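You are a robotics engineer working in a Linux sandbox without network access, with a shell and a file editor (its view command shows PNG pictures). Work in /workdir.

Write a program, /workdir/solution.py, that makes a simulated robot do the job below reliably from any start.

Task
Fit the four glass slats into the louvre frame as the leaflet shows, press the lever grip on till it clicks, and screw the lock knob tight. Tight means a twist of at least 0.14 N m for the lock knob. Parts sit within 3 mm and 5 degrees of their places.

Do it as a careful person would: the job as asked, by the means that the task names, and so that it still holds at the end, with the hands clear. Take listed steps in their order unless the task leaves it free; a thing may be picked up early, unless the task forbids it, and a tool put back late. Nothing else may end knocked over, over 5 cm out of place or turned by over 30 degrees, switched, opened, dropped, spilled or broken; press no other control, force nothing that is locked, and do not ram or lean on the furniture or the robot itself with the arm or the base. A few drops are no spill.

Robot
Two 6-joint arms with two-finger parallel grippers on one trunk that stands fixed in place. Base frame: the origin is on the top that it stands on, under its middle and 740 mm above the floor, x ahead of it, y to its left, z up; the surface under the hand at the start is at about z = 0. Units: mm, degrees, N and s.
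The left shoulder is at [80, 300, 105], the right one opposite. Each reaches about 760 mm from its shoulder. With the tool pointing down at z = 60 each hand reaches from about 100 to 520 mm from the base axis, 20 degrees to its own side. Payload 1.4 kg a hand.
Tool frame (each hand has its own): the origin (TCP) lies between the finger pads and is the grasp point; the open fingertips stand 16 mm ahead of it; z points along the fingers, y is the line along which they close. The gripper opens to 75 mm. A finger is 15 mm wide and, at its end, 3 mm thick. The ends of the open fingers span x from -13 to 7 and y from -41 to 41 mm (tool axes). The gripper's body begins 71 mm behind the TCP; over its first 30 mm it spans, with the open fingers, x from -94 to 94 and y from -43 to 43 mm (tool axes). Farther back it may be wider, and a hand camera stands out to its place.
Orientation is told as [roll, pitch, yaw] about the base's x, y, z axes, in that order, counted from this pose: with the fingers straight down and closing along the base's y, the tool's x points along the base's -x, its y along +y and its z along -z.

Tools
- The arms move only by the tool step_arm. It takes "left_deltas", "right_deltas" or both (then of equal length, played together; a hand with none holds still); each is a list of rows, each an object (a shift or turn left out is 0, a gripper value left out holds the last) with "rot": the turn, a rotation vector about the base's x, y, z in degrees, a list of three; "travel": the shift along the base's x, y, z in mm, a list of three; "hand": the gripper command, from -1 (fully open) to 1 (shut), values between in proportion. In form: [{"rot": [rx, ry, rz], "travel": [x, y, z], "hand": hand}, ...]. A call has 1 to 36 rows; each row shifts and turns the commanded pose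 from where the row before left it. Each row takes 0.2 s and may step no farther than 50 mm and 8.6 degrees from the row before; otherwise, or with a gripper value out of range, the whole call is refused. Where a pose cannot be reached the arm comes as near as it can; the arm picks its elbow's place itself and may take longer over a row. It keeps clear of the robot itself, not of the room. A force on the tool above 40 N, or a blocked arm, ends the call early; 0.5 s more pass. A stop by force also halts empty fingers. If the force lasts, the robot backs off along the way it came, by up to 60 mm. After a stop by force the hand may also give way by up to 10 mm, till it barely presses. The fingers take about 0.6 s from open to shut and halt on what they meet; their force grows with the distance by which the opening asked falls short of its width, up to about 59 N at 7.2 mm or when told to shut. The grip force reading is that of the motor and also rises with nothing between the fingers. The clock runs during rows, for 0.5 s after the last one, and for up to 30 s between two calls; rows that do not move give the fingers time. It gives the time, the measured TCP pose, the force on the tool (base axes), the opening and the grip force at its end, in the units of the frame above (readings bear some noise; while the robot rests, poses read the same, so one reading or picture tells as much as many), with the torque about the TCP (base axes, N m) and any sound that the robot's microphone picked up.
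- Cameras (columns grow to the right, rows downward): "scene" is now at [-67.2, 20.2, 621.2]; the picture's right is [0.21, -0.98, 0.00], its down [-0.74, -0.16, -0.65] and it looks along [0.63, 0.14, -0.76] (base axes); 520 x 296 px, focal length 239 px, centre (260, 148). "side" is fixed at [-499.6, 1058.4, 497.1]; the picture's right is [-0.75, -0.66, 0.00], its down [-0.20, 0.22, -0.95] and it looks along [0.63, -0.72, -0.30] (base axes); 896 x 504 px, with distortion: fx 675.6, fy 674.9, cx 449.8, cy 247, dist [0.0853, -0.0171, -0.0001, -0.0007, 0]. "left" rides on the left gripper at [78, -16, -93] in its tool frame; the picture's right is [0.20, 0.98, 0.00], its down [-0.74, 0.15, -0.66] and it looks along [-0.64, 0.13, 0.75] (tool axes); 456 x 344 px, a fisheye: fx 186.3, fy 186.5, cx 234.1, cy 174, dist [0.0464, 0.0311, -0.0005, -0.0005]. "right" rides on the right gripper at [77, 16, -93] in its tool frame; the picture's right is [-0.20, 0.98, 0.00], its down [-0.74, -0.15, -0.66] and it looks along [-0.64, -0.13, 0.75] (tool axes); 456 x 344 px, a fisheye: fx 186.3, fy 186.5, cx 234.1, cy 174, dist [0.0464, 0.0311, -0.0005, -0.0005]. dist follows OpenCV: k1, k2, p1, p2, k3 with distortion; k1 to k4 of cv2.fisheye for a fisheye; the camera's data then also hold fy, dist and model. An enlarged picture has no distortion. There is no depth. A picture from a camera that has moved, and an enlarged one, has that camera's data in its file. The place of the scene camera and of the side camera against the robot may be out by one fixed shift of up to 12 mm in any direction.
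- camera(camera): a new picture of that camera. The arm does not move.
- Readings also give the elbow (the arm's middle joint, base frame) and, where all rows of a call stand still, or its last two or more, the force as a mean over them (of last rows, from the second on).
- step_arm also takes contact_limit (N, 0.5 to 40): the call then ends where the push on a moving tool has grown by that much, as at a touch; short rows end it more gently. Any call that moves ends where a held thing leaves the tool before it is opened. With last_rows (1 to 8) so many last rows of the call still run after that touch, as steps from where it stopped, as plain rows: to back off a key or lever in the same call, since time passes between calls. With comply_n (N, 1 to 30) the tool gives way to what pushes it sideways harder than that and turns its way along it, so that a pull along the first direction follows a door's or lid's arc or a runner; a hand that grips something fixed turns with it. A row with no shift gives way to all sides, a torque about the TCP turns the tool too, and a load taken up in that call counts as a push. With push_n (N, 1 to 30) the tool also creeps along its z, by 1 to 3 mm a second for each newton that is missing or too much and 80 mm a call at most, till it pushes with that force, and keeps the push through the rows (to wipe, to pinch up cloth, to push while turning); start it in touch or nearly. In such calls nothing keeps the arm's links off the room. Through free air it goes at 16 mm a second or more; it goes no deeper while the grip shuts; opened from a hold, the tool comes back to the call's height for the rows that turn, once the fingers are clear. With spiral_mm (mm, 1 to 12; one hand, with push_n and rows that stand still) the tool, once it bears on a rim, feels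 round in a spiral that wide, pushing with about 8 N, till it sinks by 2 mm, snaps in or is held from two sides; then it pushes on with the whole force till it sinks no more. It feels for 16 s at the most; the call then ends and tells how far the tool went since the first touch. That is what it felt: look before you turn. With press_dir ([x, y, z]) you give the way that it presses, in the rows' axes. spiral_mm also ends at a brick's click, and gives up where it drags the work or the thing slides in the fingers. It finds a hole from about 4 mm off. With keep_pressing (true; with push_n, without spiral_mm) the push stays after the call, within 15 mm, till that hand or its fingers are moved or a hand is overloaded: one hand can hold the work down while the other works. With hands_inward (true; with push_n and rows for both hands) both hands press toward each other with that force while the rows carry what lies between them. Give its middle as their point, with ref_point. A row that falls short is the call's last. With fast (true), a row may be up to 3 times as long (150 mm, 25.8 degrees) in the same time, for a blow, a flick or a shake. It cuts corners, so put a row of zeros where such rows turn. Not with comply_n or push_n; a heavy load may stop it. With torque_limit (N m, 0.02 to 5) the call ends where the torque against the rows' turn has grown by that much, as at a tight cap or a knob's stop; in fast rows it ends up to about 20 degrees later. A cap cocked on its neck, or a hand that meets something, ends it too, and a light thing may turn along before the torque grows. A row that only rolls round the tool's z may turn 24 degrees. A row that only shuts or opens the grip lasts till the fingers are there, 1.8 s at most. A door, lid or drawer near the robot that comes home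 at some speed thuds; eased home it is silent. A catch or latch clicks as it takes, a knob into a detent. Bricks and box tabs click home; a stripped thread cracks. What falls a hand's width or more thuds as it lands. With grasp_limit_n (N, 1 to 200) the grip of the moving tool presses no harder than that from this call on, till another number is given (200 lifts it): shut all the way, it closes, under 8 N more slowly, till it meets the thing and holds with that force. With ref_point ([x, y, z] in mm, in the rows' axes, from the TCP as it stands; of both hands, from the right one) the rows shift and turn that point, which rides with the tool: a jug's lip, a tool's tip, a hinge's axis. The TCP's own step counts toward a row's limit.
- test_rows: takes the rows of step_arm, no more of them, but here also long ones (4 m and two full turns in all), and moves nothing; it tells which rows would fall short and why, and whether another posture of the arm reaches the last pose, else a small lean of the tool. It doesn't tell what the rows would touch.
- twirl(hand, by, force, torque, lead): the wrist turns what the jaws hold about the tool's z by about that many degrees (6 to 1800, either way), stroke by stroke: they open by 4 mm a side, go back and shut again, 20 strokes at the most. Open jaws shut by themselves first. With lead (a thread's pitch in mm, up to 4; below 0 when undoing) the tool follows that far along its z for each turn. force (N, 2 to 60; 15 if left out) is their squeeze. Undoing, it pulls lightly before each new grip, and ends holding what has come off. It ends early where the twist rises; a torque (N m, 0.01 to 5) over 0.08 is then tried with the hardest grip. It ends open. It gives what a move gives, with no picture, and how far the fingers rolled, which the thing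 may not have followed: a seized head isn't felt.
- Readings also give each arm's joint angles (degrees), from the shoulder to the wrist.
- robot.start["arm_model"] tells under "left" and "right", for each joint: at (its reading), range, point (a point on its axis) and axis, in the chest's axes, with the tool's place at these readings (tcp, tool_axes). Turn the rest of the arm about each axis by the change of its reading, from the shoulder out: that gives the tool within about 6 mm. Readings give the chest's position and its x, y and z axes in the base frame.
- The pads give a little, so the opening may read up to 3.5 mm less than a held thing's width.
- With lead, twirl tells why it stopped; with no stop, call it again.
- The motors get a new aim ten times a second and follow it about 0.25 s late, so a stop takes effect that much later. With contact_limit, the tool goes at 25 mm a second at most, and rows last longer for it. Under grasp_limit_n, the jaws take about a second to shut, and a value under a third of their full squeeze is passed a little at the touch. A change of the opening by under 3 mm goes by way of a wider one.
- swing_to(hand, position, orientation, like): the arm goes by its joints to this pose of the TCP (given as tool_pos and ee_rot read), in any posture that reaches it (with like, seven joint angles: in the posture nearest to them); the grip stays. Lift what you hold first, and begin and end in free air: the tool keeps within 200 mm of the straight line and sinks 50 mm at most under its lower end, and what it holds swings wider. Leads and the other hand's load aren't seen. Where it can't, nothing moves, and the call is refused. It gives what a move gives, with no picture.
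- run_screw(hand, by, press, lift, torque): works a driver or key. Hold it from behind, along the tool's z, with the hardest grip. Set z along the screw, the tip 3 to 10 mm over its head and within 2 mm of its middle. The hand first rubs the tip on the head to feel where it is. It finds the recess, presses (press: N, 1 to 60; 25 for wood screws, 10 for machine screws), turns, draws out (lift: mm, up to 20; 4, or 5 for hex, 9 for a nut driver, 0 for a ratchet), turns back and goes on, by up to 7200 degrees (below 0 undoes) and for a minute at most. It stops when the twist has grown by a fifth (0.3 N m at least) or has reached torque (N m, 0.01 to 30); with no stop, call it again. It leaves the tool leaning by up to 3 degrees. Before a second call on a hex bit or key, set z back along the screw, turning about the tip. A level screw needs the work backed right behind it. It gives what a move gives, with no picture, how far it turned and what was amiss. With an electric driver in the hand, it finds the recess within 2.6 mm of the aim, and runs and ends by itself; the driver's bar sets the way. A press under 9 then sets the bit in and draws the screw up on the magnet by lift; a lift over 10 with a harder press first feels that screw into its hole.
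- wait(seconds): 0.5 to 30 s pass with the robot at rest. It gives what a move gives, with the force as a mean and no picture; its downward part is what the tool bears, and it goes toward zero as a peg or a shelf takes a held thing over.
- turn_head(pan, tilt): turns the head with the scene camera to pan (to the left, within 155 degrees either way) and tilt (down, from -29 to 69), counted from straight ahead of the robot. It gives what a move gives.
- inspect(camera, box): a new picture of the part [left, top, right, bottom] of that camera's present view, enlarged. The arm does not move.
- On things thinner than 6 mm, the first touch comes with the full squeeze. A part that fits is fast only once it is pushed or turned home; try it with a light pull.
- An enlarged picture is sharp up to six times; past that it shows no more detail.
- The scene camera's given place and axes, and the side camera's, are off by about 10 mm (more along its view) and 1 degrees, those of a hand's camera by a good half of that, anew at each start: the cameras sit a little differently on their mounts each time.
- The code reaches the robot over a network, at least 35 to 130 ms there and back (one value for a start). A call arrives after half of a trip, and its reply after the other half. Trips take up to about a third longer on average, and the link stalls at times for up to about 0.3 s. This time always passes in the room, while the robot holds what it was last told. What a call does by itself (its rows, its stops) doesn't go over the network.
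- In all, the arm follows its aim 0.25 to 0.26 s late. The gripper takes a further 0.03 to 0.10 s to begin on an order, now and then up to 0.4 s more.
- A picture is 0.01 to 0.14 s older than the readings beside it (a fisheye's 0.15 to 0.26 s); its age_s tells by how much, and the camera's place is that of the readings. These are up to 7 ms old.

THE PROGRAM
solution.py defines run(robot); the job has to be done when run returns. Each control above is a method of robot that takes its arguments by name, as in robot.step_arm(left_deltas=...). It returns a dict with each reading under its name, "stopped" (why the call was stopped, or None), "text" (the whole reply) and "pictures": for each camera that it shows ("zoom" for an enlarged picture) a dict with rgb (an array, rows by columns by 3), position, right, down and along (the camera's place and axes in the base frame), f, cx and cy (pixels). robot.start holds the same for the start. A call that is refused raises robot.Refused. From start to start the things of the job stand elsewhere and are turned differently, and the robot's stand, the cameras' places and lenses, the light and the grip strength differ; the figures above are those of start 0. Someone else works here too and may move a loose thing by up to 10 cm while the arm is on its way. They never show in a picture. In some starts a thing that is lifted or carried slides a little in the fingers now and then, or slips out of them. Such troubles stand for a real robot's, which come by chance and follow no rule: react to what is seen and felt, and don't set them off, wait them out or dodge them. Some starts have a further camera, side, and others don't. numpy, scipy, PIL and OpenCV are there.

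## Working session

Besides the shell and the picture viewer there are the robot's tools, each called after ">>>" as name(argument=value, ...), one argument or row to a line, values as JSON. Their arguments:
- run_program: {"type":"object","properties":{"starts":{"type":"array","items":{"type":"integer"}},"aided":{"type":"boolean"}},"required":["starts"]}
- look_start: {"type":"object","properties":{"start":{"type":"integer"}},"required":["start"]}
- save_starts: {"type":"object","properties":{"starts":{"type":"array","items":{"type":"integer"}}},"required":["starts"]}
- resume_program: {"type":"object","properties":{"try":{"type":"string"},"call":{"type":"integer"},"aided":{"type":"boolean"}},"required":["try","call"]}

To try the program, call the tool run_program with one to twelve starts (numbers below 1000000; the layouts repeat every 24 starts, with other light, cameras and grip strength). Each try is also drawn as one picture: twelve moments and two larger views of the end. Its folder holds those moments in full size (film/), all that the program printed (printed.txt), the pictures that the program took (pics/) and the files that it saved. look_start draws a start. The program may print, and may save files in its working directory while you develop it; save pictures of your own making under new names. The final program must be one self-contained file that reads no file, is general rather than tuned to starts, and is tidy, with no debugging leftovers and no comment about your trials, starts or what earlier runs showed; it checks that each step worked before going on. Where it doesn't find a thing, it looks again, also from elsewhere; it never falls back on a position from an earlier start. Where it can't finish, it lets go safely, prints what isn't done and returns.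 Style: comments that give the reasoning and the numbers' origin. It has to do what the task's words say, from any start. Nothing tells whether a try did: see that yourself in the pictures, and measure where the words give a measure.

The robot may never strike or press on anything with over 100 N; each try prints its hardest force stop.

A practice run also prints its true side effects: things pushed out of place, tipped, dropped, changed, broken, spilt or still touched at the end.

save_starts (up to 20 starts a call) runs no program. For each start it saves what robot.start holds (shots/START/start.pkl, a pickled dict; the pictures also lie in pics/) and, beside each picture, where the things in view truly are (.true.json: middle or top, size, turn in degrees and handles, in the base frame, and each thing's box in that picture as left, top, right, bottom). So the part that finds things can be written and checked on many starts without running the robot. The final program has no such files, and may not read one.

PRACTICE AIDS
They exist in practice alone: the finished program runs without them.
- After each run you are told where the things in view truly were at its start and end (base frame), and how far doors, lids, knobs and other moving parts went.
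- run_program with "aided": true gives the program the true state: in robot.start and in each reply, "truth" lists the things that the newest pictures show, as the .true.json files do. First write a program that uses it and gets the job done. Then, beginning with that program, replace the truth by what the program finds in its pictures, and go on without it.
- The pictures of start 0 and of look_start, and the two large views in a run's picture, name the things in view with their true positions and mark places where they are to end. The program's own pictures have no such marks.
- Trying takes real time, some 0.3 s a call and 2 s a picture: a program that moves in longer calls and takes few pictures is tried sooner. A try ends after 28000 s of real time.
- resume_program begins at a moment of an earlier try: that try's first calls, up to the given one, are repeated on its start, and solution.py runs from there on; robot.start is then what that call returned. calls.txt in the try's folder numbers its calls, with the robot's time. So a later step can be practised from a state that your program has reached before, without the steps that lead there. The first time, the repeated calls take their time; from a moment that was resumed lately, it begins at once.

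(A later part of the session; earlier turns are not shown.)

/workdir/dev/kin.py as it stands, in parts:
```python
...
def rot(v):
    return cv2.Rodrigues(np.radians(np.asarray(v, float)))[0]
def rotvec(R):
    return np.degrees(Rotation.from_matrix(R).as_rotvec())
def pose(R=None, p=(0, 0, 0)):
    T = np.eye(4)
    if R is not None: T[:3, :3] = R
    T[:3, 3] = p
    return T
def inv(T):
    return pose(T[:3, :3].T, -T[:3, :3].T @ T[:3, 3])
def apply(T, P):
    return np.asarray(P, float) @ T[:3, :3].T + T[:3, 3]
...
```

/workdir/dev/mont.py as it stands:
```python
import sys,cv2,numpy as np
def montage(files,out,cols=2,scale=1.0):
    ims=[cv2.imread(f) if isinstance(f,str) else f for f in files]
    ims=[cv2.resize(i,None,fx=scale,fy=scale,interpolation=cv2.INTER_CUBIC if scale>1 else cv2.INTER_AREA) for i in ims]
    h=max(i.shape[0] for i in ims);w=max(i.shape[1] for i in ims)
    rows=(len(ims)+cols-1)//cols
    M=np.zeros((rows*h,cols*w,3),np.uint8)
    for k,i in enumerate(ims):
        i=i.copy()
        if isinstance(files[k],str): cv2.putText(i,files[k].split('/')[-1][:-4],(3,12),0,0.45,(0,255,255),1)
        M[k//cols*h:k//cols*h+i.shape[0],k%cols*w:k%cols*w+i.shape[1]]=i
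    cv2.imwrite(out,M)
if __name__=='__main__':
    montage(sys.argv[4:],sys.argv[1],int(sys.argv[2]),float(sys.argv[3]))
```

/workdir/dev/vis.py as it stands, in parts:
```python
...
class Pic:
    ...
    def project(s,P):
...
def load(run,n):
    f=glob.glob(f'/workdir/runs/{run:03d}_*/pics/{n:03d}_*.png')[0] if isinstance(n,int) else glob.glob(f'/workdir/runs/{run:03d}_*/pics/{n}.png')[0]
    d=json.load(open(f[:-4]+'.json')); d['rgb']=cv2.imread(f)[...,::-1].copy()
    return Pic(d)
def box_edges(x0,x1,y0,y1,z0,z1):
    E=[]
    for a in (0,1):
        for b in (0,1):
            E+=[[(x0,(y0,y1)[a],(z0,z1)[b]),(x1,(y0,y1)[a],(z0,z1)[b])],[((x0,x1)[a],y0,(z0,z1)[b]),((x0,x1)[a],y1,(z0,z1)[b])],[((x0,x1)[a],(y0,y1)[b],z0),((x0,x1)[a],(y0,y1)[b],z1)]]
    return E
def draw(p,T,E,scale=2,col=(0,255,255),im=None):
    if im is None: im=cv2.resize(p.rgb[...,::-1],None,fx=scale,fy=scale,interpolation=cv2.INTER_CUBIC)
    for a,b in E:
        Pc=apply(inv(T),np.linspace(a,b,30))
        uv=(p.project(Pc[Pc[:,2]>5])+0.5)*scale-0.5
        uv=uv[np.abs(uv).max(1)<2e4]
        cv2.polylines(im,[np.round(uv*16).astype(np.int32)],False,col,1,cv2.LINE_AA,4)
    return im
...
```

View /tmp/a.png

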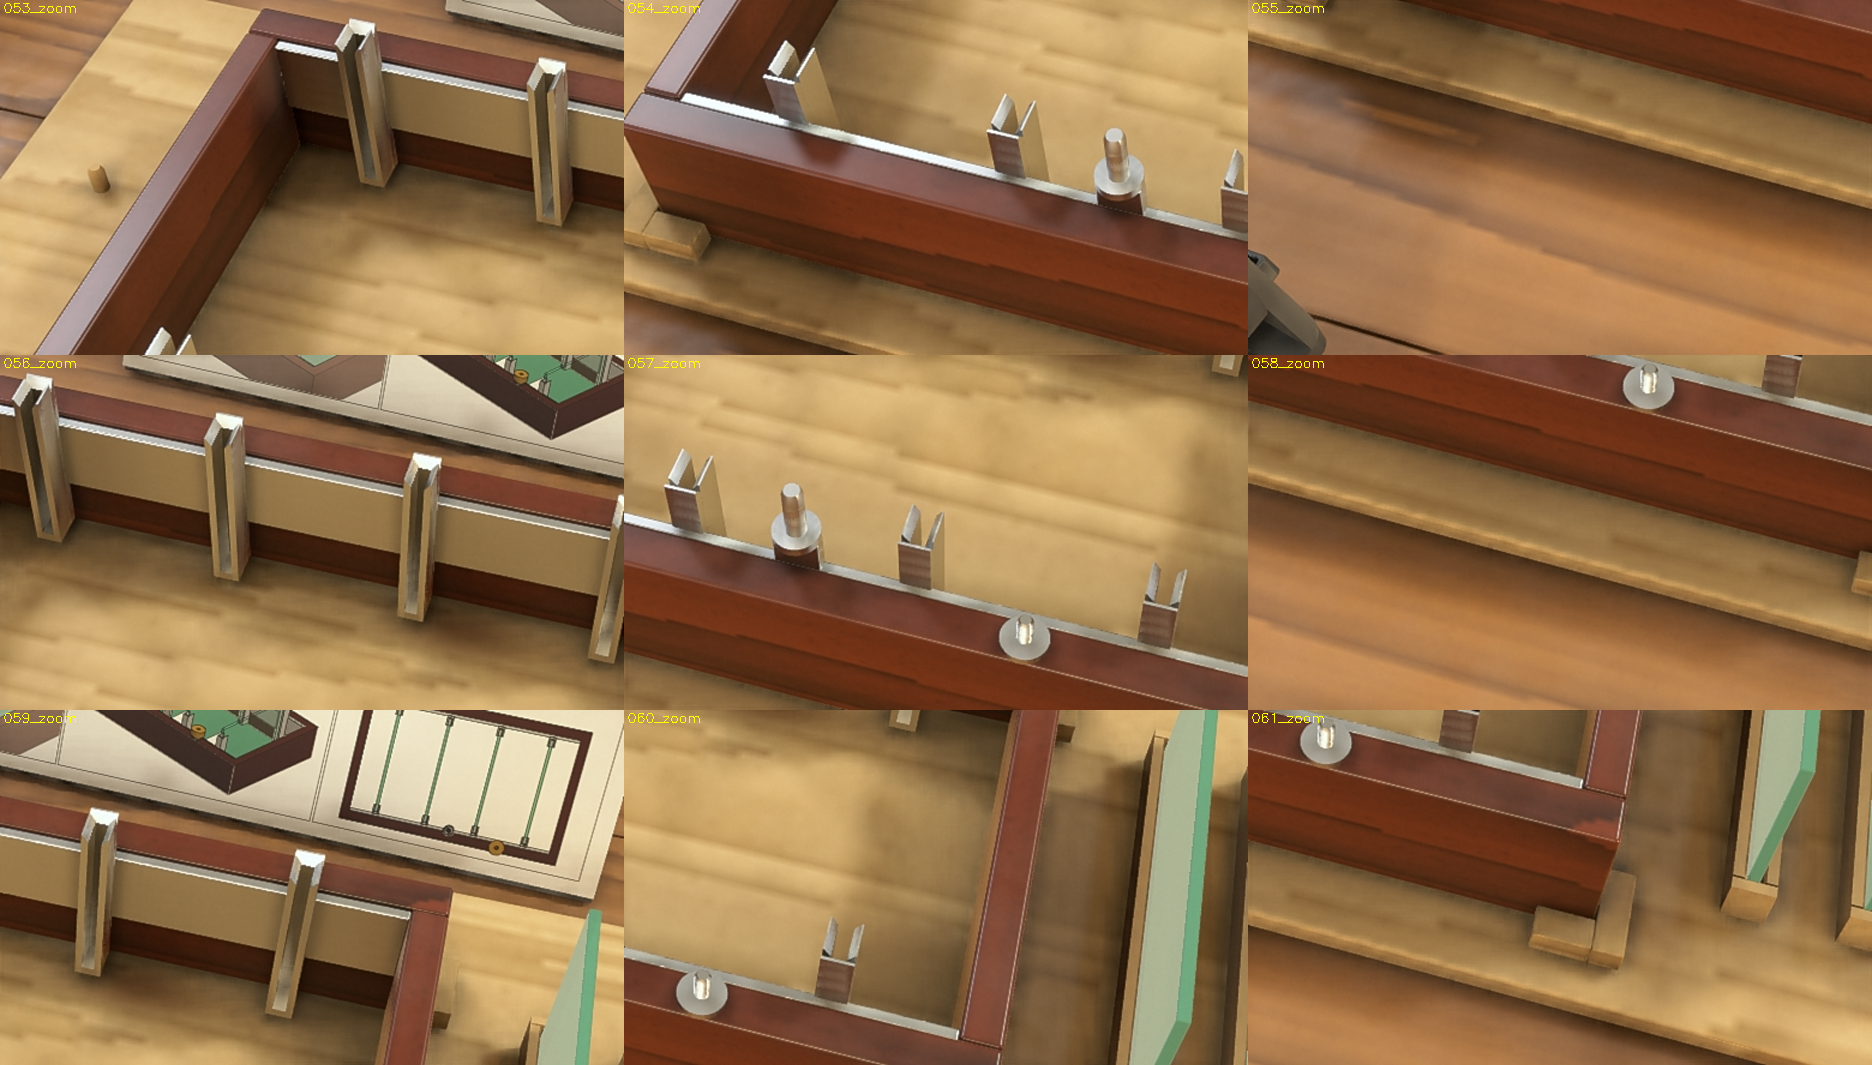

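View /tmp/b.png

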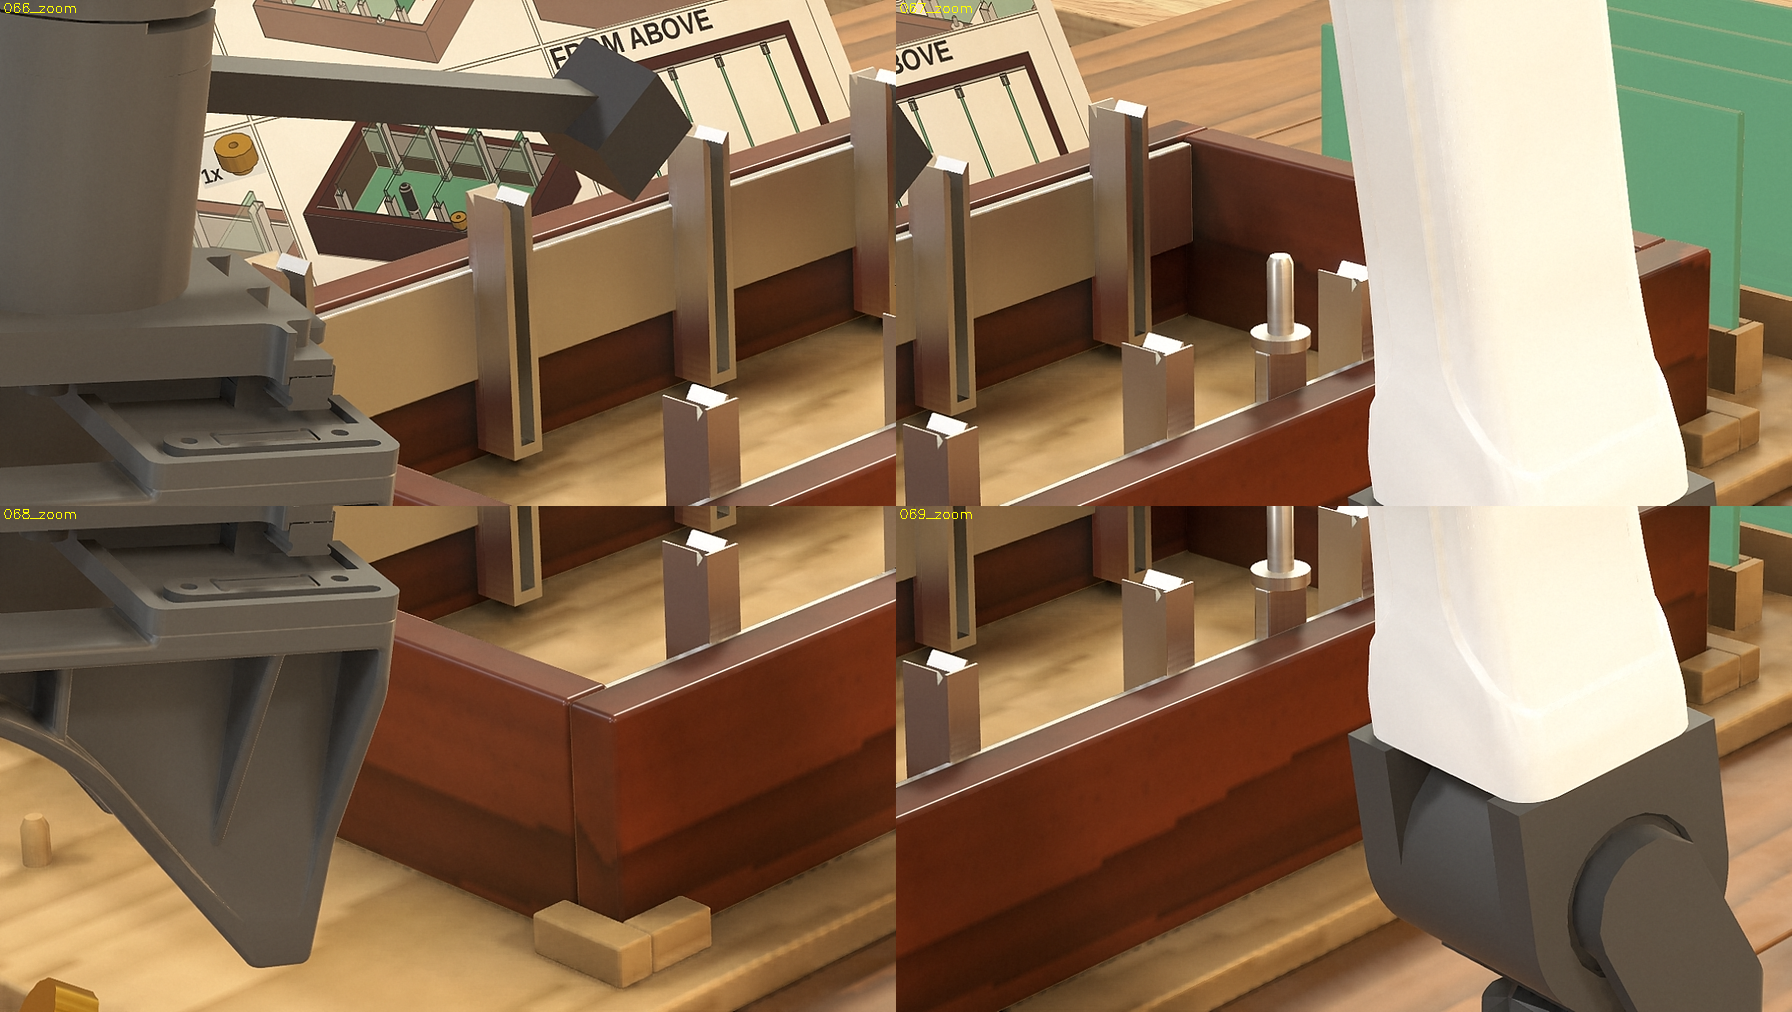

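```bash
cd /workdir; cat > dev/fitmodel.py <<'E'
from vis import *
from scipy.optimize import least_squares
import pickle
P0=dict(H=82.,t=16.,t2=16.,s=4.,zs0=44.,zs1=80.,xc0=85.,xc1=100.,w=7.,zb=20.,zt=104.,y0=135.,y1=45.,y2=-45.,y3=-135.,g=3.5)
def boxes(p):
    B=[('red',(-122,-122+p['t'],-196,196,12,p['H'])),('red',(122-p['t'],122,-196,196,12,p['H']))]
    xi=122-p['t'];yi=196-p['t2']
    B+=[('red',(-xi,xi,yi,196,12,p['H'])),('red',(-xi,xi,-196,-yi,12,p['H']))]
    B+=[('alu',(xi-p['s'],xi,-yi,yi,p['zs0'],p['zs1'])),('alu',(-xi,-xi+p['s'],-yi,yi,p['zs0'],p['zs1']))]
    for j in range(4):
        y=p['y%d'%j]
        B+=[('alu',(p['xc0'],p['xc1'],y-p['w'],y+p['w'],p['zb'],p['zt'])),('alu',(-p['xc1'],-p['xc0'],y-p['w'],y+p['w'],p['zb'],p['zt']))]
    B+=[('board',(-150,190,-410,310,0,12))]
    for i in range(4): B+=[('slat',(-95,95,-252.5-43*i,-247.5-43*i,36,112))]
    return B
def cast(o,D,B):
    lo=B[:,0::2];hi=B[:,1::2]
    with np.errstate(divide='ignore',invalid='ignore'):
        a=(lo-o)[None]/D[:,None];b=(hi-o)[None]/D[:,None]
    t0=np.minimum(a,b).max(2);t1=np.maximum(a,b).min(2)
    return np.where((t0<t1)&(t0>0),t0,np.inf)
def edges(p):
    E=[]
    for m,b in boxes(p): E+=box_edges(*b)
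    for j in range(4):
        for s in(-1,1): E.append([(p['xc0'],p['y%d'%j]+s*p['g'],p['zb']+5),(p['xc0'],p['y%d'%j]+s*p['g'],p['zt']-6)])
    return np.array(E,float)
E0=edges(P0)
IDX=[];FR=[]
for k,(a,b) in enumerate(E0):
    L=np.linalg.norm(a-b)
    if L<8 or (a[2]==36 and b[2]==36): continue
    n=max(3,int(L/3)); IDX+=[k]*n; FR+=list((np.arange(n)+1)/(n+1))
IDX=np.array(IDX);FR=np.array(FR)[:,None]
def samples(p):
    E=edges(p)[IDX]; d=E[:,1]-E[:,0]
    return E[:,0]+FR*d, d/np.linalg.norm(d,axis=1)[:,None]
def measure(pic,T,p,R):
    X,D=samples(p);B=np.array([b for m,b in boxes(p)],float)+[.2,-.2]*3
    o=T[:3,3]; vis=cast(o,X-o,B).min(1)>1
    Pc=apply(inv(T),X);uv=pic.project(Pc);t=pic.project(apply(inv(T),X+D))-uv;t/=np.linalg.norm(t,axis=1)[:,None]+1e-9
    h,w=pic.rgb.shape[:2]
    vis&=(Pc[:,2]>10)&(uv[:,0]>R)&(uv[:,0]<w-R)&(uv[:,1]>R)&(uv[:,1]<h-R)
    i=np.nonzero(vis)[0];uv=uv[i];t=t[i];n=t[:,::-1]*[1,-1]
    if not len(i): return i,uv,n
    s=np.arange(-R-1,R+1.01,0.5);a=np.arange(-2,2.1,1)
    g=uv[:,None,None]+s[None,:,None,None]*n[:,None,None]+a[None,None,:,None]*t[:,None,None]
    im=pic.rgb.astype(np.float32)
    pr=cv2.remap(im,g[...,0].reshape(len(i),-1).astype(np.float32),g[...,1].reshape(len(i),-1).astype(np.float32),cv2.INTER_CUBIC).reshape(len(i),len(s),len(a),3).mean(2)
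    gr=np.linalg.norm(pr[:,2:]-pr[:,:-2],axis=2);ss=s[1:-1]
    k=(gr*np.exp(-.5*(ss/R)**2))[:,1:-1].argmax(1)+1;r=np.arange(len(i))
    a,b,c=gr[r,k-1],gr[r,k],gr[r,k+1]
    ok=(b>=a)&(b>=c)&(b>10)
    dark=(pr.max(2)<95)&(pr[...,0]<1.35*pr[...,1]);ok&=~dark[:,[0,-1]].any(1)
    d=ss[k]+0.25*(a-c)/(a-2*b+c-1e-6)
    return i[ok],(uv+d[:,None]*n)[ok],n[ok]
def move(T,v): return T@pose(rot(v[3:]),v[:3])
def coarse(pic,T,p,sr=3,st=6):
    h,w=pic.rgb.shape[:2];uv=np.stack(np.meshgrid(np.arange(2,w,5),np.arange(2,h,5)),-1).reshape(-1,2)
    im=cv2.GaussianBlur(pic.rgb.astype(np.float32),(0,0),1)[uv[:,1],uv[:,0]]
    u=np.log((im[:,0]+5)/(im[:,1]+5));keep=~((im.max(1)<95)&(abs(u)<.3))
    B=np.array([b for m,b in boxes(p)]+[(-250,230,-480,400,-5,0)],float);mat=[m for m,b in boxes(p)]+['table']
    ray=pic.ray(uv);keep&=np.isfinite(cast(T[:3,3],ray@T[:3,:3].T,np.array([(-300,300,-500,450,0,120.)]))[:,0])
    ray=ray[keep];u=u[keep]
    cost=dict(red=np.clip((.55-u)/.15,-1,1),alu=np.clip((u-.45)/.15,-.5,.5),board=np.clip((abs(u-.2)-.13)/.06,-1,1),slat=np.clip((u-.02)/.1,-1,1),table=np.clip((abs(u-.45)-.13)/.06,-1,1))
    C=np.stack([cost[m] for m in mat]+[0*u],1)
    def f(v):
        M=move(T,v);t=cast(M[:3,3],ray@M[:3,:3].T,B);k=np.where(np.isfinite(t.min(1)),t.argmin(1),len(B))
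        return C[np.arange(len(k)),k].mean()
    rng=np.random.default_rng(0);m=np.zeros(6);S=np.diag([st]*3+[sr]*3)**2.
    for it in range(12):
        V=rng.multivariate_normal(m,S,60);c=np.array([f(v) for v in V]);e=V[c.argsort()[:10]]
        S=.4*S+.6*(e-m).T@(e-m)/10;m=e.mean(0)
    print('coarse',m,c.min())
    return move(T,m)
def bundle(groups,Ts,p,free,Rs):
    for R in Rs:
        M=[[measure(pic,T,p,max(2,R*pic.f[0]/np.linalg.norm(T[:3,3]-[0,0,60]))) for pic in g] for g,T in zip(groups,Ts)]
        def res(x):
            q=dict(p);q.update(zip(free,x[6*len(Ts):]));X,_=samples(q);out=[]
            for k,(g,T) in enumerate(zip(groups,Ts)):
                Ti=inv(move(T,x[6*k:6*k+6]))
                for pic,(i,uv,n) in zip(g,M[k]):
                    Pc=apply(Ti,X[i]);out.append(((pic.project(Pc)-uv)*n).sum(1)*np.linalg.norm(Pc,axis=1)/pic.f[0])
            return np.concatenate(out)
        r=least_squares(res,np.r_[np.zeros(6*len(Ts)),[p[k] for k in free]],loss='cauchy',f_scale=max(.25,R/6),max_nfev=15)
        Ts=[move(T,r.x[6*k:6*k+6]) for k,T in enumerate(Ts)];p=dict(p);p.update(zip(free,r.x[6*len(Ts):]))
        print(R,np.median(abs(r.fun)),len(r.fun),{k:round(float(v),2) for k,v in p.items()})
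    return Ts,p
if __name__=='__main__':
    F=inv(pose(None,[365,190,0]))
    G=[range(52,65),range(73,80),range(83,90),range(92,99),range(102,109),range(111,118)]
    groups=[[load(5,n) for n in g] for g in G]+[[load(3,n) for n in(15,14,16,17)]]
    Ts=[coarse(g[0],F@g[0].T,P0,*((3,6) if g[0].model else (.7,6))) for g in groups]
    Ts,p=bundle(groups,Ts,P0,['H','t','t2'],[6,4,3])
    pickle.dump((Ts,p),open('/tmp/fit1.pkl','wb'))
    from mont import montage
    montage([draw(groups[k][j],Ts[k],edges(p),sc) for k,j,sc in((0,1,1.7),(0,5,1.7),(1,0,1.5),(6,0,1))],'/tmp/a.png',2)
E
cd dev; time python3 fitmodel.py
```

```text
coarse [ -8.09 -10.7   11.63   0.23   0.11  -0.8 ] -0.2990707
coarse [ 6.81  3.3  -2.58  1.95  1.47 -2.36] -0.39018238
coarse [ 6.24 11.84  0.07  3.83  2.64 -1.55] -0.44026506
coarse [ 42.07 -12.18  40.39   2.89  -6.74  -6.77] -0.37170842
coarse [-2.71 -8.27  1.96 -0.77  1.4  -4.47] -0.41515034
coarse [-10.44  -0.79   0.14   2.11   3.64  -2.17] -0.47951424
coarse [  0.75 -14.16  -2.8   -0.18   0.18   0.07] -0.3546474
6 0.9494016825624108 46694 {'H': 81.02, 't': 17.67, 't2': 14.68, 's': 4.0, 'zs0': 44.0, 'zs1': 80.0, 'xc0': 85.0, 'xc1': 100.0, 'w': 7.0, 'zb': 20.0, 'zt': 104.0, 'y0': 135.0, 'y1': 45.0, 'y2': -45.0, 'y3': -135.0, 'g': 3.5}
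4 0.654828092169177 46177 {'H': 80.93, 't': 18.16, 't2': 14.53, 's': 4.0, 'zs0': 44.0, 'zs1': 80.0, 'xc0': 85.0, 'xc1': 100.0, 'w': 7.0, 'zb': 20.0, 'zt': 104.0, 'y0': 135.0, 'y1': 45.0, 'y2': -45.0, 'y3': -135.0, 'g': 3.5}
3 0.5719951360636422 45346 {'H': 80.92, 't': 18.23, 't2': 14.5, 's': 4.0, 'zs0': 44.0, 'zs1': 80.0, 'xc0': 85.0, 'xc1': 100.0, 'w': 7.0, 'zb': 20.0, 'zt': 104.0, 'y0': 135.0, 'y1': 45.0, 'y2': -45.0, 'y3': -135.0, 'g': 3.5}
real	1m42.517s
user	1m38.170s
sys	0m11.521s
```

View /tmp/a.png

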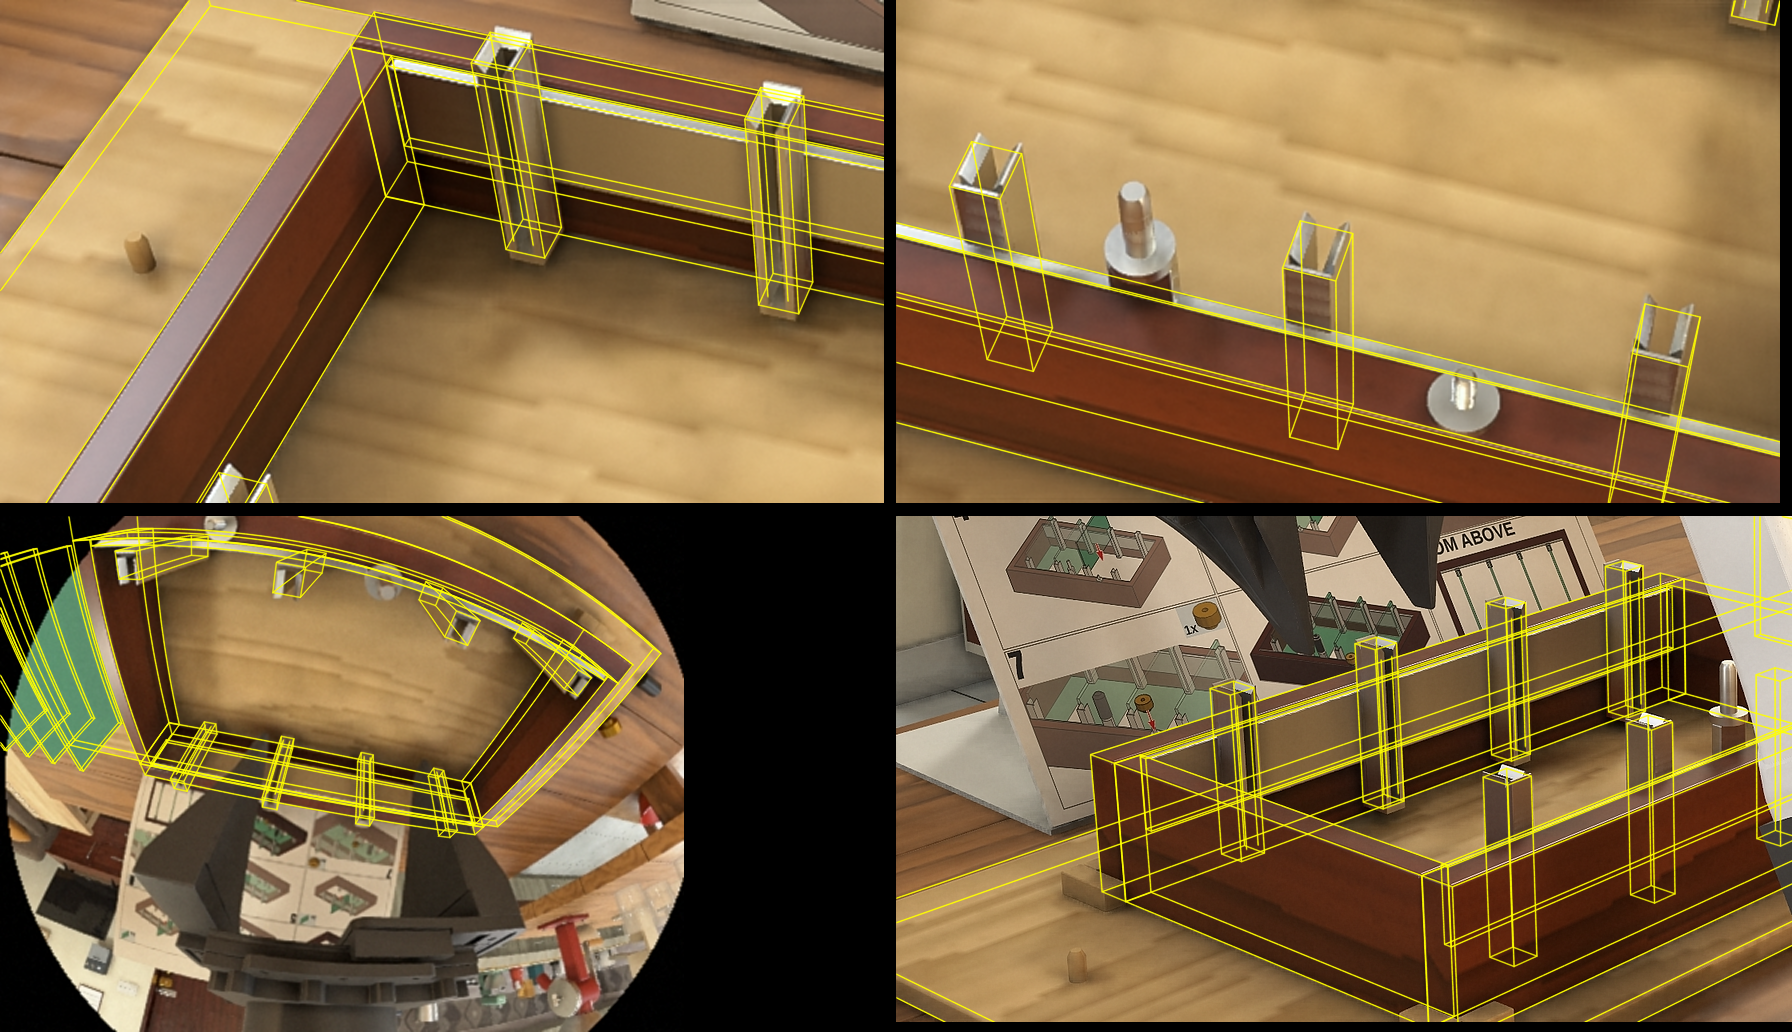

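```bash
cd /workdir/dev; cat > /tmp/f2.py <<'E'
import sys; sys.path.insert(0,'/workdir/dev')
from fitmodel import *
F=inv(pose(None,[365,190,0]))
G=[range(53,65),range(74,80),range(84,90),range(93,99),range(103,109),range(112,118)]
groups=[[load(5,n) for n in g] for g in G]+[[load(3,n) for n in(15,16,17)]+[load(5,n) for n in (66,67,68,69)]]
Ts,p=pickle.load(open('/tmp/fit1.pkl','rb'))
Ts[3]=F@groups[3][0].T@inv(F@groups[1][0].T)@Ts[1]
p.update(zb=15,zt=106,zs0=40)
Ts[3:4],_=bundle(groups[3:4],Ts[3:4],p,[],[10,8,6,4,3])
Ts,p=bundle(groups,Ts,p,list(p),[2.5,1.5,1.2])
pickle.dump((Ts,p),open('/tmp/fit2.pkl','wb'))
for g,T in zip(groups,Ts):
    D=inv(F@g[0].T)@T; print(D[:3,3],rotvec(D[:3,:3]),'base',T[:3,3]-(F@g[0].T)[:3,3],rotvec(T[:3,:3]@g[0].T[:3,:3].T))
for k,n in zip(range(0,6),(51,73,83,92,102,111)):
    T,_=bundle([[load(5,n)]],[Ts[k]],p,[],[2,2])
    D=inv(Ts[k])@T[0]; print('native vs zoom',D[:3,3],rotvec(D[:3,:3]))
from mont import montage
montage([draw(groups[k][j],Ts[k],edges(p),sc) for k,j,sc in((0,4,1.7),(6,4,1),(1,1,1.5),(3,4,1.5))],'/tmp/a.png',2)
E
time python3 /tmp/f2.py | cut -c1-260 | grep -v "^[2-9] \|^10"
```

```text
2.5 0.28825320845422453 36291 {'H': 80.82, 't': 17.86, 't2': 14.82, 's': 4.6, 'zs0': 41.8, 'zs1': 79.22, 'xc0': 83.2, 'xc1': 100.73, 'w': 6.13, 'zb': 17.63, 'zt': 105.64, 'y0': 133.97, 'y1': 44.82, 'y2': -44.41, 'y3': -133.65, 'g': 2.9}
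1.5 0.199275228731315 36736 {'H': 80.83, 't': 17.32, 't2': 14.89, 's': 5.21, 'zs0': 41.79, 'zs1': 78.84, 'xc0': 83.15, 'xc1': 100.84, 'w': 6.1, 'zb': 17.48, 'zt': 105.55, 'y0': 133.92, 'y1': 44.8, 'y2': -44.37, 'y3': -133.57, 'g': 2.88}
1.2 0.18145657709489169 36199 {'H': 80.85, 't': 17.16, 't2': 14.89, 's': 5.36, 'zs0': 41.8, 'zs1': 78.78, 'xc0': 83.14, 'xc1': 100.86, 'w': 6.1, 'zb': 17.47, 'zt': 105.54, 'y0': 133.91, 'y1': 44.79, 'y2': -44.37, 'y3': -133.55, 'g': 2.87}
[-10.63  -7.5   12.25] [ 0.44  0.34 -0.94] base [10.39 13.81 -4.56] [-0.72 -0.65  0.5 ]
[1.3  0.73 0.04] [ 2.15  2.43 -1.99] base [0.24 1.39 0.49] [-0.42  2.23  3.05]
[ 3.3  -0.    1.12] [ 1.8   2.94 -1.42] base [ 0.23  3.37 -0.86] [0.38 2.05 3.09]
[-1.76 -2.26  0.18] [ 2.22  1.89 -2.97] base [-0.27 -2.05 -2.  ] [-2.5   2.02  2.64]
[-1.64 -6.14 -1.82] [-0.4   1.08 -4.19] base [-4.24  3.57 -3.6 ] [-1.68  1.98  3.48]
[ 2.84 -3.97 -4.86] [ 2.14  1.48 -2.94] base [-1.92  6.62 -0.14] [0.83 2.5  2.91]
[-1.74 -4.44  2.25] [0.12 0.31 0.38] base [ 3.59 -1.47  3.56] [ 0.09 -0.28 -0.41]
native vs zoom [ 1.12 -1.01 -0.07] [-0.06 -0.09 -0.03]
native vs zoom [ 0.34 -0.3  -0.43] [-0.15 -0.04  0.03]
native vs zoom [-0.06 -0.03 -0.36] [-0.04  0.04  0.04]
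native vs zoom [ 0.8  -0.59 -0.57] [-0.19 -0.13 -0.03]
native vs zoom [-0.27 -0.4  -0.1 ] [-0.13  0.06  0.09]
native vs zoom [-0.01 -0.28 -0.25] [-0.08  0.01  0.03]
real	0m26.441s
user	0m34.986s
sys	0m0.631s
```

View /tmp/a.png

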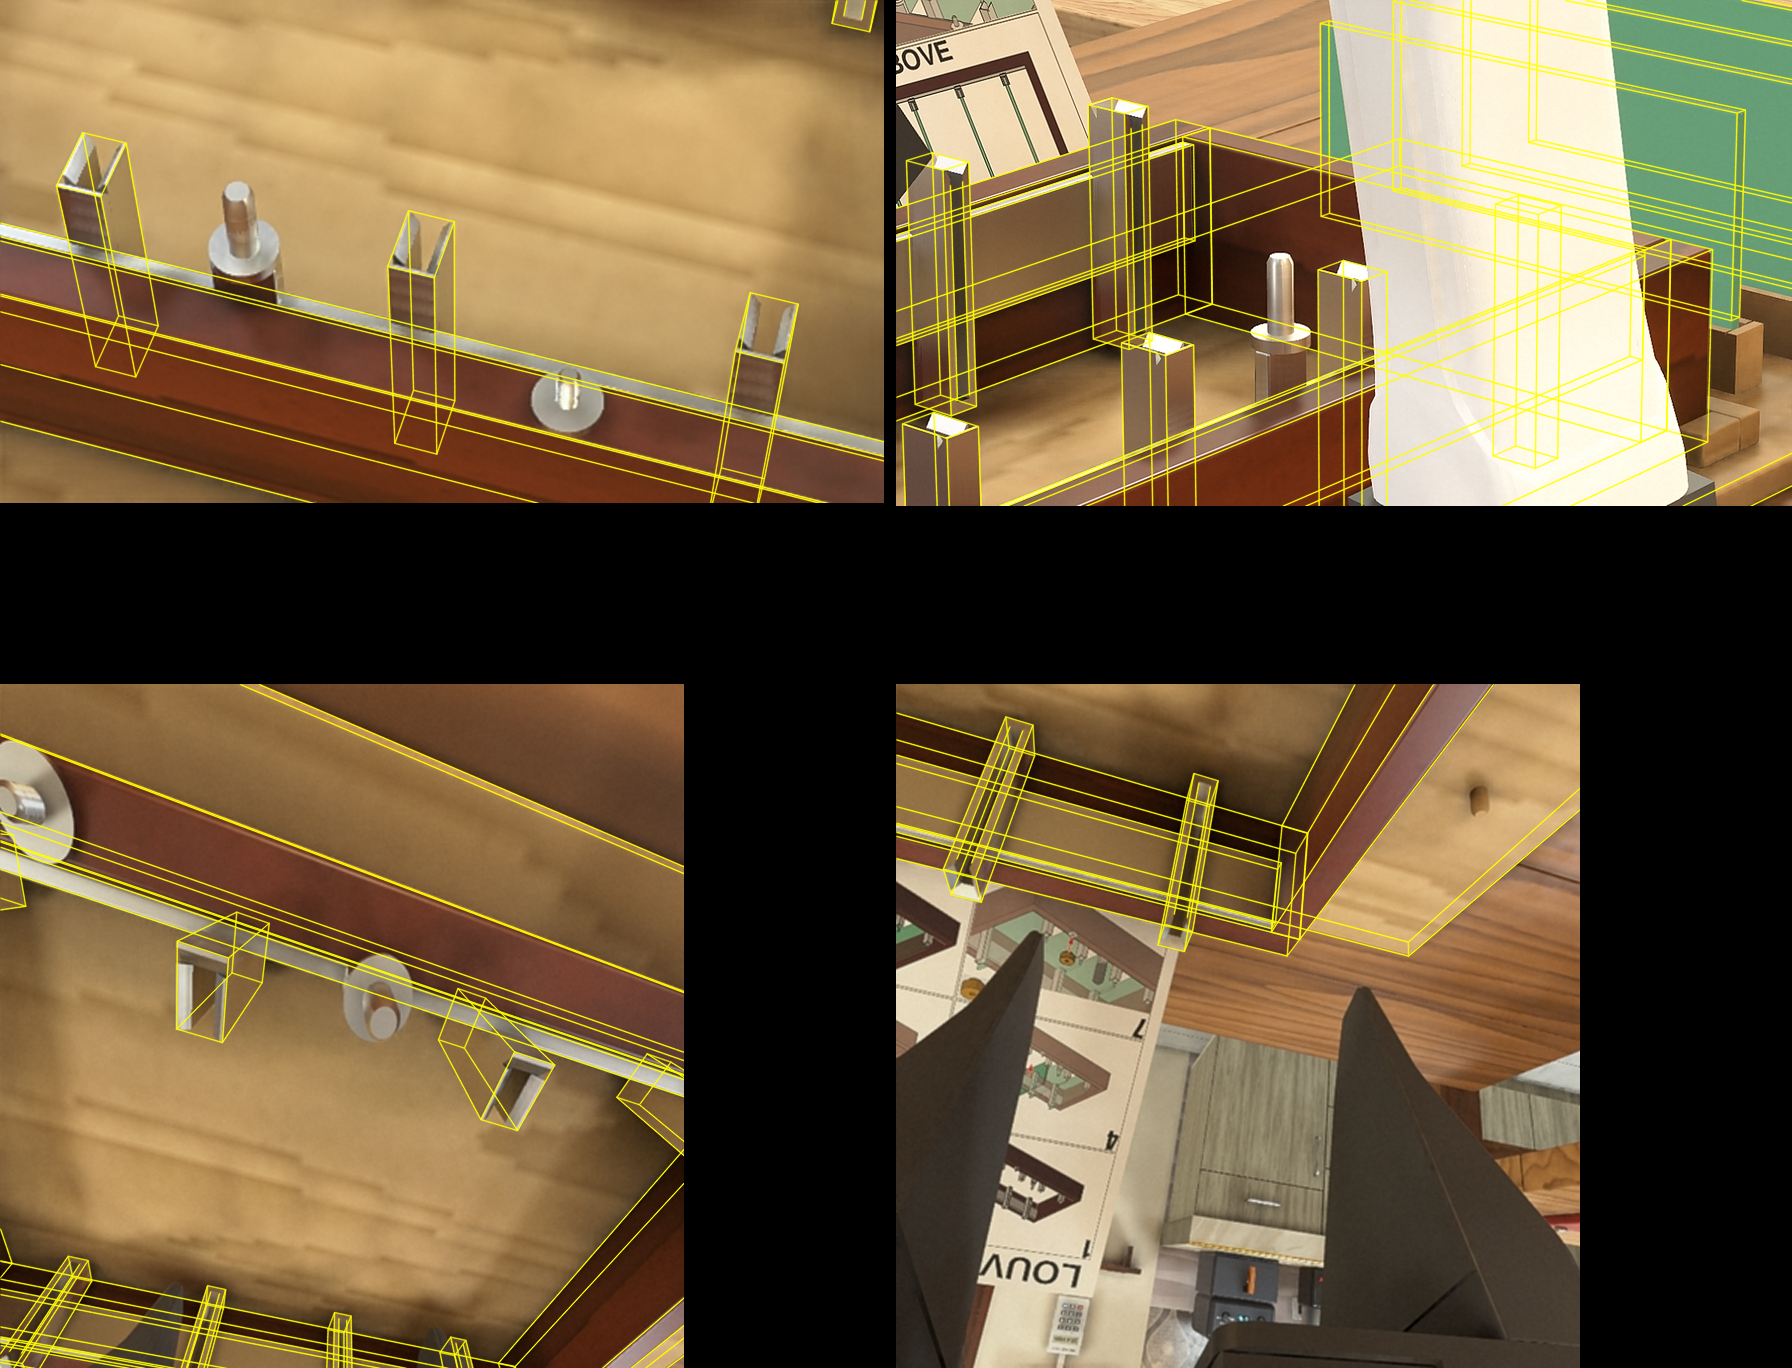

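```bash
cd /workdir/dev; cat > /tmp/f3.py <<'E'
import sys; sys.path.insert(0,'/workdir/dev')
import fitmodel
from fitmodel import *
# pixel convention
for a,bs in((73,(75,78,77,79)),(83,(85,88,87,89)),(51,(52,57))):
    A=load(5,a);h,w=A.rgb.shape[:2]
    uv=np.stack(np.meshgrid(np.arange(w),np.arange(h)),-1).astype(float)
    for b in bs:
        B=load(5,b);m=B.project(A.ray(uv)).astype(np.float32)
        g=cv2.GaussianBlur(B.rgb[...,1].astype(np.float32),(0,0),.4*B.f[0]/A.f[0])
        W=cv2.remap(g,m[...,0],m[...,1],cv2.INTER_CUBIC);H_,W_=g.shape
        mask=((m[...,0]>12)&(m[...,0]<W_-12)&(m[...,1]>12)&(m[...,1]<H_-12)&(np.hypot(*(uv-A.c).transpose(2,0,1))<200)).astype(np.uint8)
        cc,M=cv2.findTransformECC(A.rgb[...,1].astype(np.float32),W,np.eye(2,3,dtype=np.float32),cv2.MOTION_TRANSLATION,(3,100,1e-6),mask,1)
        print(a,b,cc,M[:,2])
Ts,p=pickle.load(open('/tmp/fit2.pkl','rb'))
from mont import montage
def crop(pic,T,X,half,size=450):
    uv=pic.project(apply(inv(T),X));x0,y0=np.round(uv-half).astype(int)
    s=size/(2*half)
    im=cv2.warpAffine(pic.rgb[...,::-1],np.array([[s,0,-x0*s],[0,s,-y0*s]]),(size,size),flags=cv2.INTER_CUBIC)
    print(x0,y0,s);return im
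pin=[-93,0,110];stud=[-112,-89,88]
montage([crop(load(5,57),Ts[0],pin,45),crop(load(5,67),Ts[6],pin,75),crop(load(5,85),Ts[2],pin,45),crop(load(5,75),Ts[1],pin,45),
crop(load(5,57),Ts[0],stud,45),crop(load(5,85),Ts[2],stud,45),crop(load(5,113),Ts[5],stud,45),crop(load(5,74),Ts[1],stud,45)],'/tmp/a.png',4)
E
time python3 /tmp/f3.py
```

```text
73 75 0.9916261343612499 [-0.04  0.01]
73 78 0.9951626728988686 [0.11 0.07]
73 77 0.9953661165187995 [0.09 0.12]
73 79 0.9924506894058908 [-0.02  0.04]
83 85 0.986023509443116 [0.12 0.1 ]
83 88 0.9921302439628702 [0.13 0.1 ]
83 87 0.9932582724039335 [0.15 0.12]
83 89 0.9909554343521996 [0.01 0.06]
51 52 0.9856890201727656 [-0.05 -0.04]
51 57 0.9800519258311868 [-0.13 -0.18]
103 70 5.0
289 217 3.0
213 363 5.0
201 197 5.0
290 183 5.0
77 283 5.0
104 136 5.0
265 145 5.0
real	0m3.401s
user	0m3.904s
sys	0m0.283s
```

View /tmp/a.png

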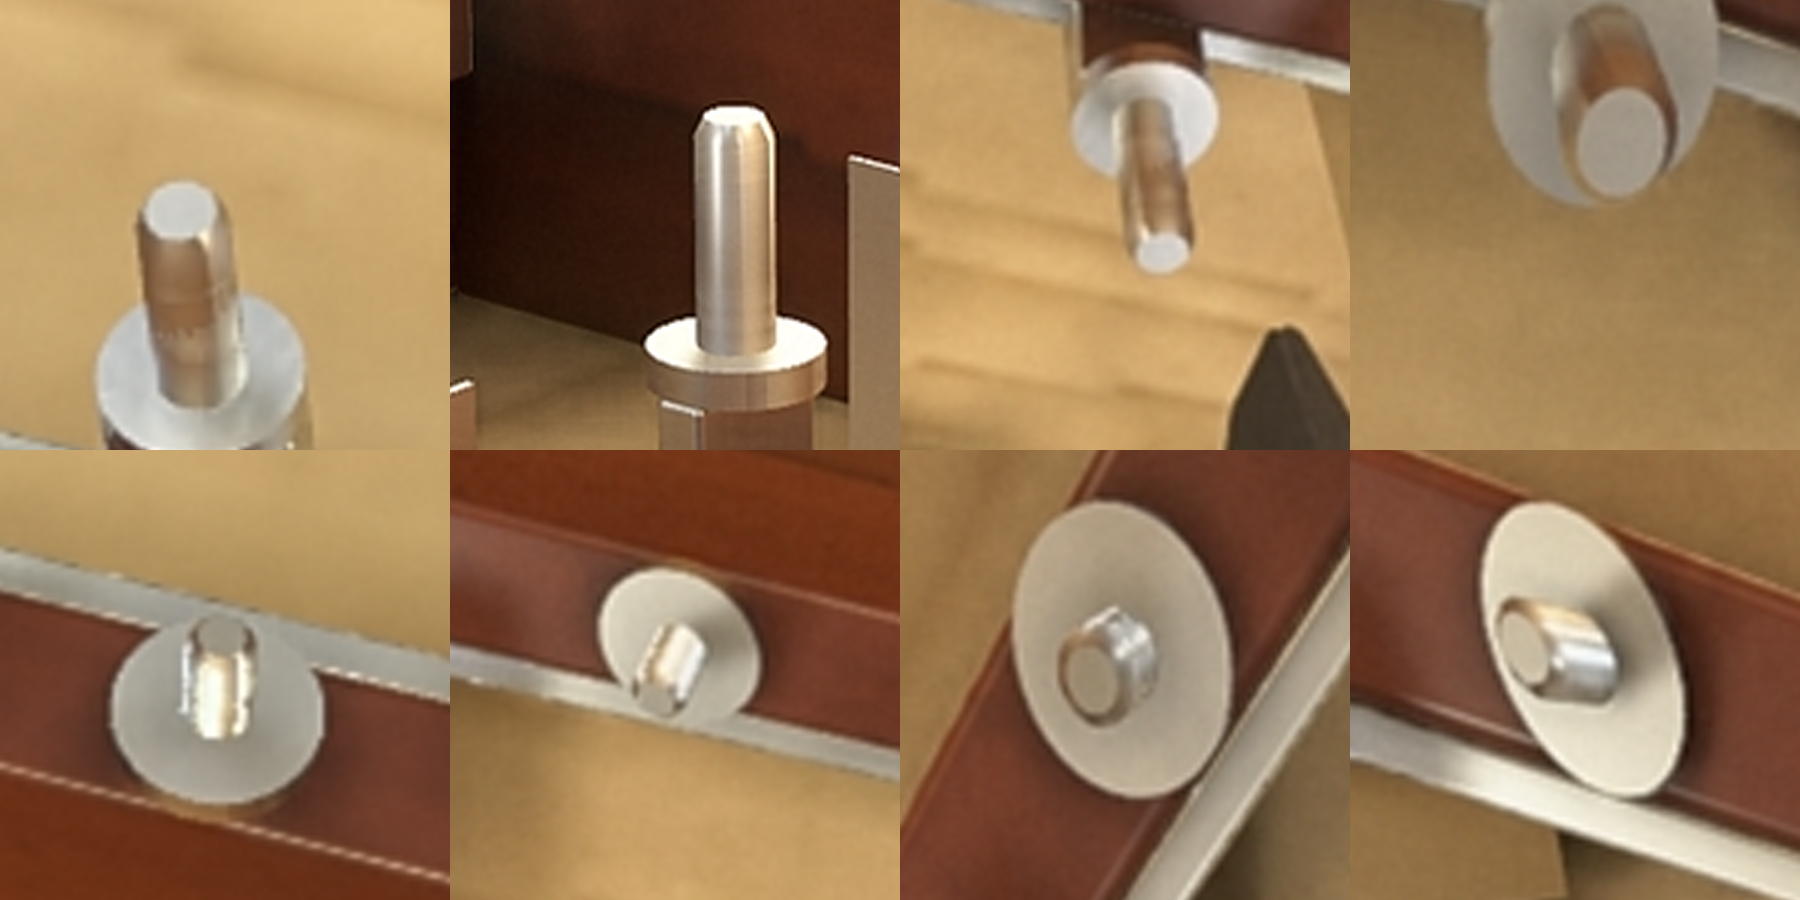

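```bash
cd /workdir/dev; cat > /tmp/f4.py <<'E'
import sys; sys.path.insert(0,'/workdir/dev')
from fitmodel import *
Ts,p=pickle.load(open('/tmp/fit2.pkl','rb'))
C=[(57,0,103,70,5),(67,6,289,217,3),(85,2,213,363,5),(75,1,201,197,5),(57,0,290,183,5),(85,2,77,283,5),(113,5,104,136,5),(74,1,265,145,5)]
def ray(u,v):
    k=u//450+4*(v//450);n,t,x0,y0,s=C[k];pic=load(5,n)
    return Ts[t][:3,3],Ts[t][:3,:3]@pic.ray([x0+u%450/s,y0+v%450/s])
def tri(name,*uv):
    A=0;b=0;R=[ray(*x) for x in uv]
    for o,d in R: M=np.eye(3)-np.outer(d,d);A=A+M;b=b+M@o
    X=np.linalg.solve(A,b);print(name,X,np.array([np.linalg.norm(np.cross(X-o,d)) for o,d in R]));return X
def wid(X,a,b):
    o,d=ray(*a);o,e=ray(*b);print('  width',np.linalg.norm(d-e)*np.linalg.norm(X-o))
X=tri('pin top',(181,210),(734,116),(1161,253),(1620,142));wid(X,(694,200),(776,200));wid(X,(705,116),(763,116))
X=tri('collar',(201,371),(736,343),(1146,119));wid(X,(644,343),(829,343))
X=tri('stud top',(220,638),(657,698),(1093,678),(1524,649));wid(X,(196,638),(245,638));wid(X,(181,690),(257,690))
X=tri('washer',(218,711),(679,648),(1122,649),(1583,650));wid(X,(111,711),(325,711))
E
python3 /tmp/f4.py; cd ..; cat > dev/exp2.py <<'E'
def run(robot):
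    r=robot.step_arm(left_deltas=[{"travel":[0,0,25],"rot":[0,-6,0]}]*4,right_deltas=[{"travel":[0,0,20],"rot":[0,-6,0]}]*4)
    def zoom(X,half):
        pic=robot.camera(camera='left')['pictures']['left']
        R=np.c_[pic['right'],pic['down'],pic['along']]@rot([2.1,2,-2.5])
        P=(np.array(X)-pic['position'])@R; r=np.hypot(*P[:2]);t=np.arctan2(r,P[2])
        uv=P[:2]/r*t*(1+.0464*t*t+.031*t**4)*186.3+[234,174]
        robot.inspect(camera='left',box=[int(v) for v in (uv[0]-half,uv[1]-half,uv[0]+half,uv[1]+half)])
    for p,o in (([270,540,100],[0,-10,0]),([280,520,70],[0,-10,-60]),([270,540,70],[0,-20,90]),([300,480,90],[0,-30,0]),([330,540,80],[0,0,0])):
        r=robot.swing_to(hand='left',position=p,orientation=o)
        robot.wait(seconds=0.5)
        zoom([250,520,10],42);zoom([318,512,13],38)
    r=robot.swing_to(hand='left',position=[200,620,120],orientation=[0,0,80])
    r=robot.swing_to(hand='right',position=[170,-100,120],orientation=[0,0,80])
    for g in (-1,-.5,0,.3,.6,1):
        r=robot.step_arm(left_deltas=[{'hand':g}]*3,right_deltas=[{'hand':g}]*3)
        print(g,r['left_width'],r['right_width'],r['left_tool_pos'],r['left_ee_rot'],r['right_tool_pos'],r['right_ee_rot'])
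        for h in('left','right'):
            robot.camera(camera=h); robot.inspect(camera=h,box=[160,110,300,250])
    robot.camera(camera='scene')
    robot.inspect(camera='side',box=[150,280,380,410])
E
cat dev/kin.py dev/exp2.py > solution.py
```

```text
pin top [-101.22    0.14  123.45] [0.07 0.02 0.06 0.09]
  width 8.200758163758032
  width 5.8013133181362395
collar [-101.45    0.23   99.4 ] [0.24 0.14 0.34]
  width 18.60930326152599
stud top [-113.28  -88.99   96.35] [0.21 0.15 0.03 0.34]
  width 4.1188022183500275
  width 6.380864860796896
washer [-113.6   -88.97   84.92] [0.16 0.11 0.35 0.2 ]
  width 18.241060796288618
```

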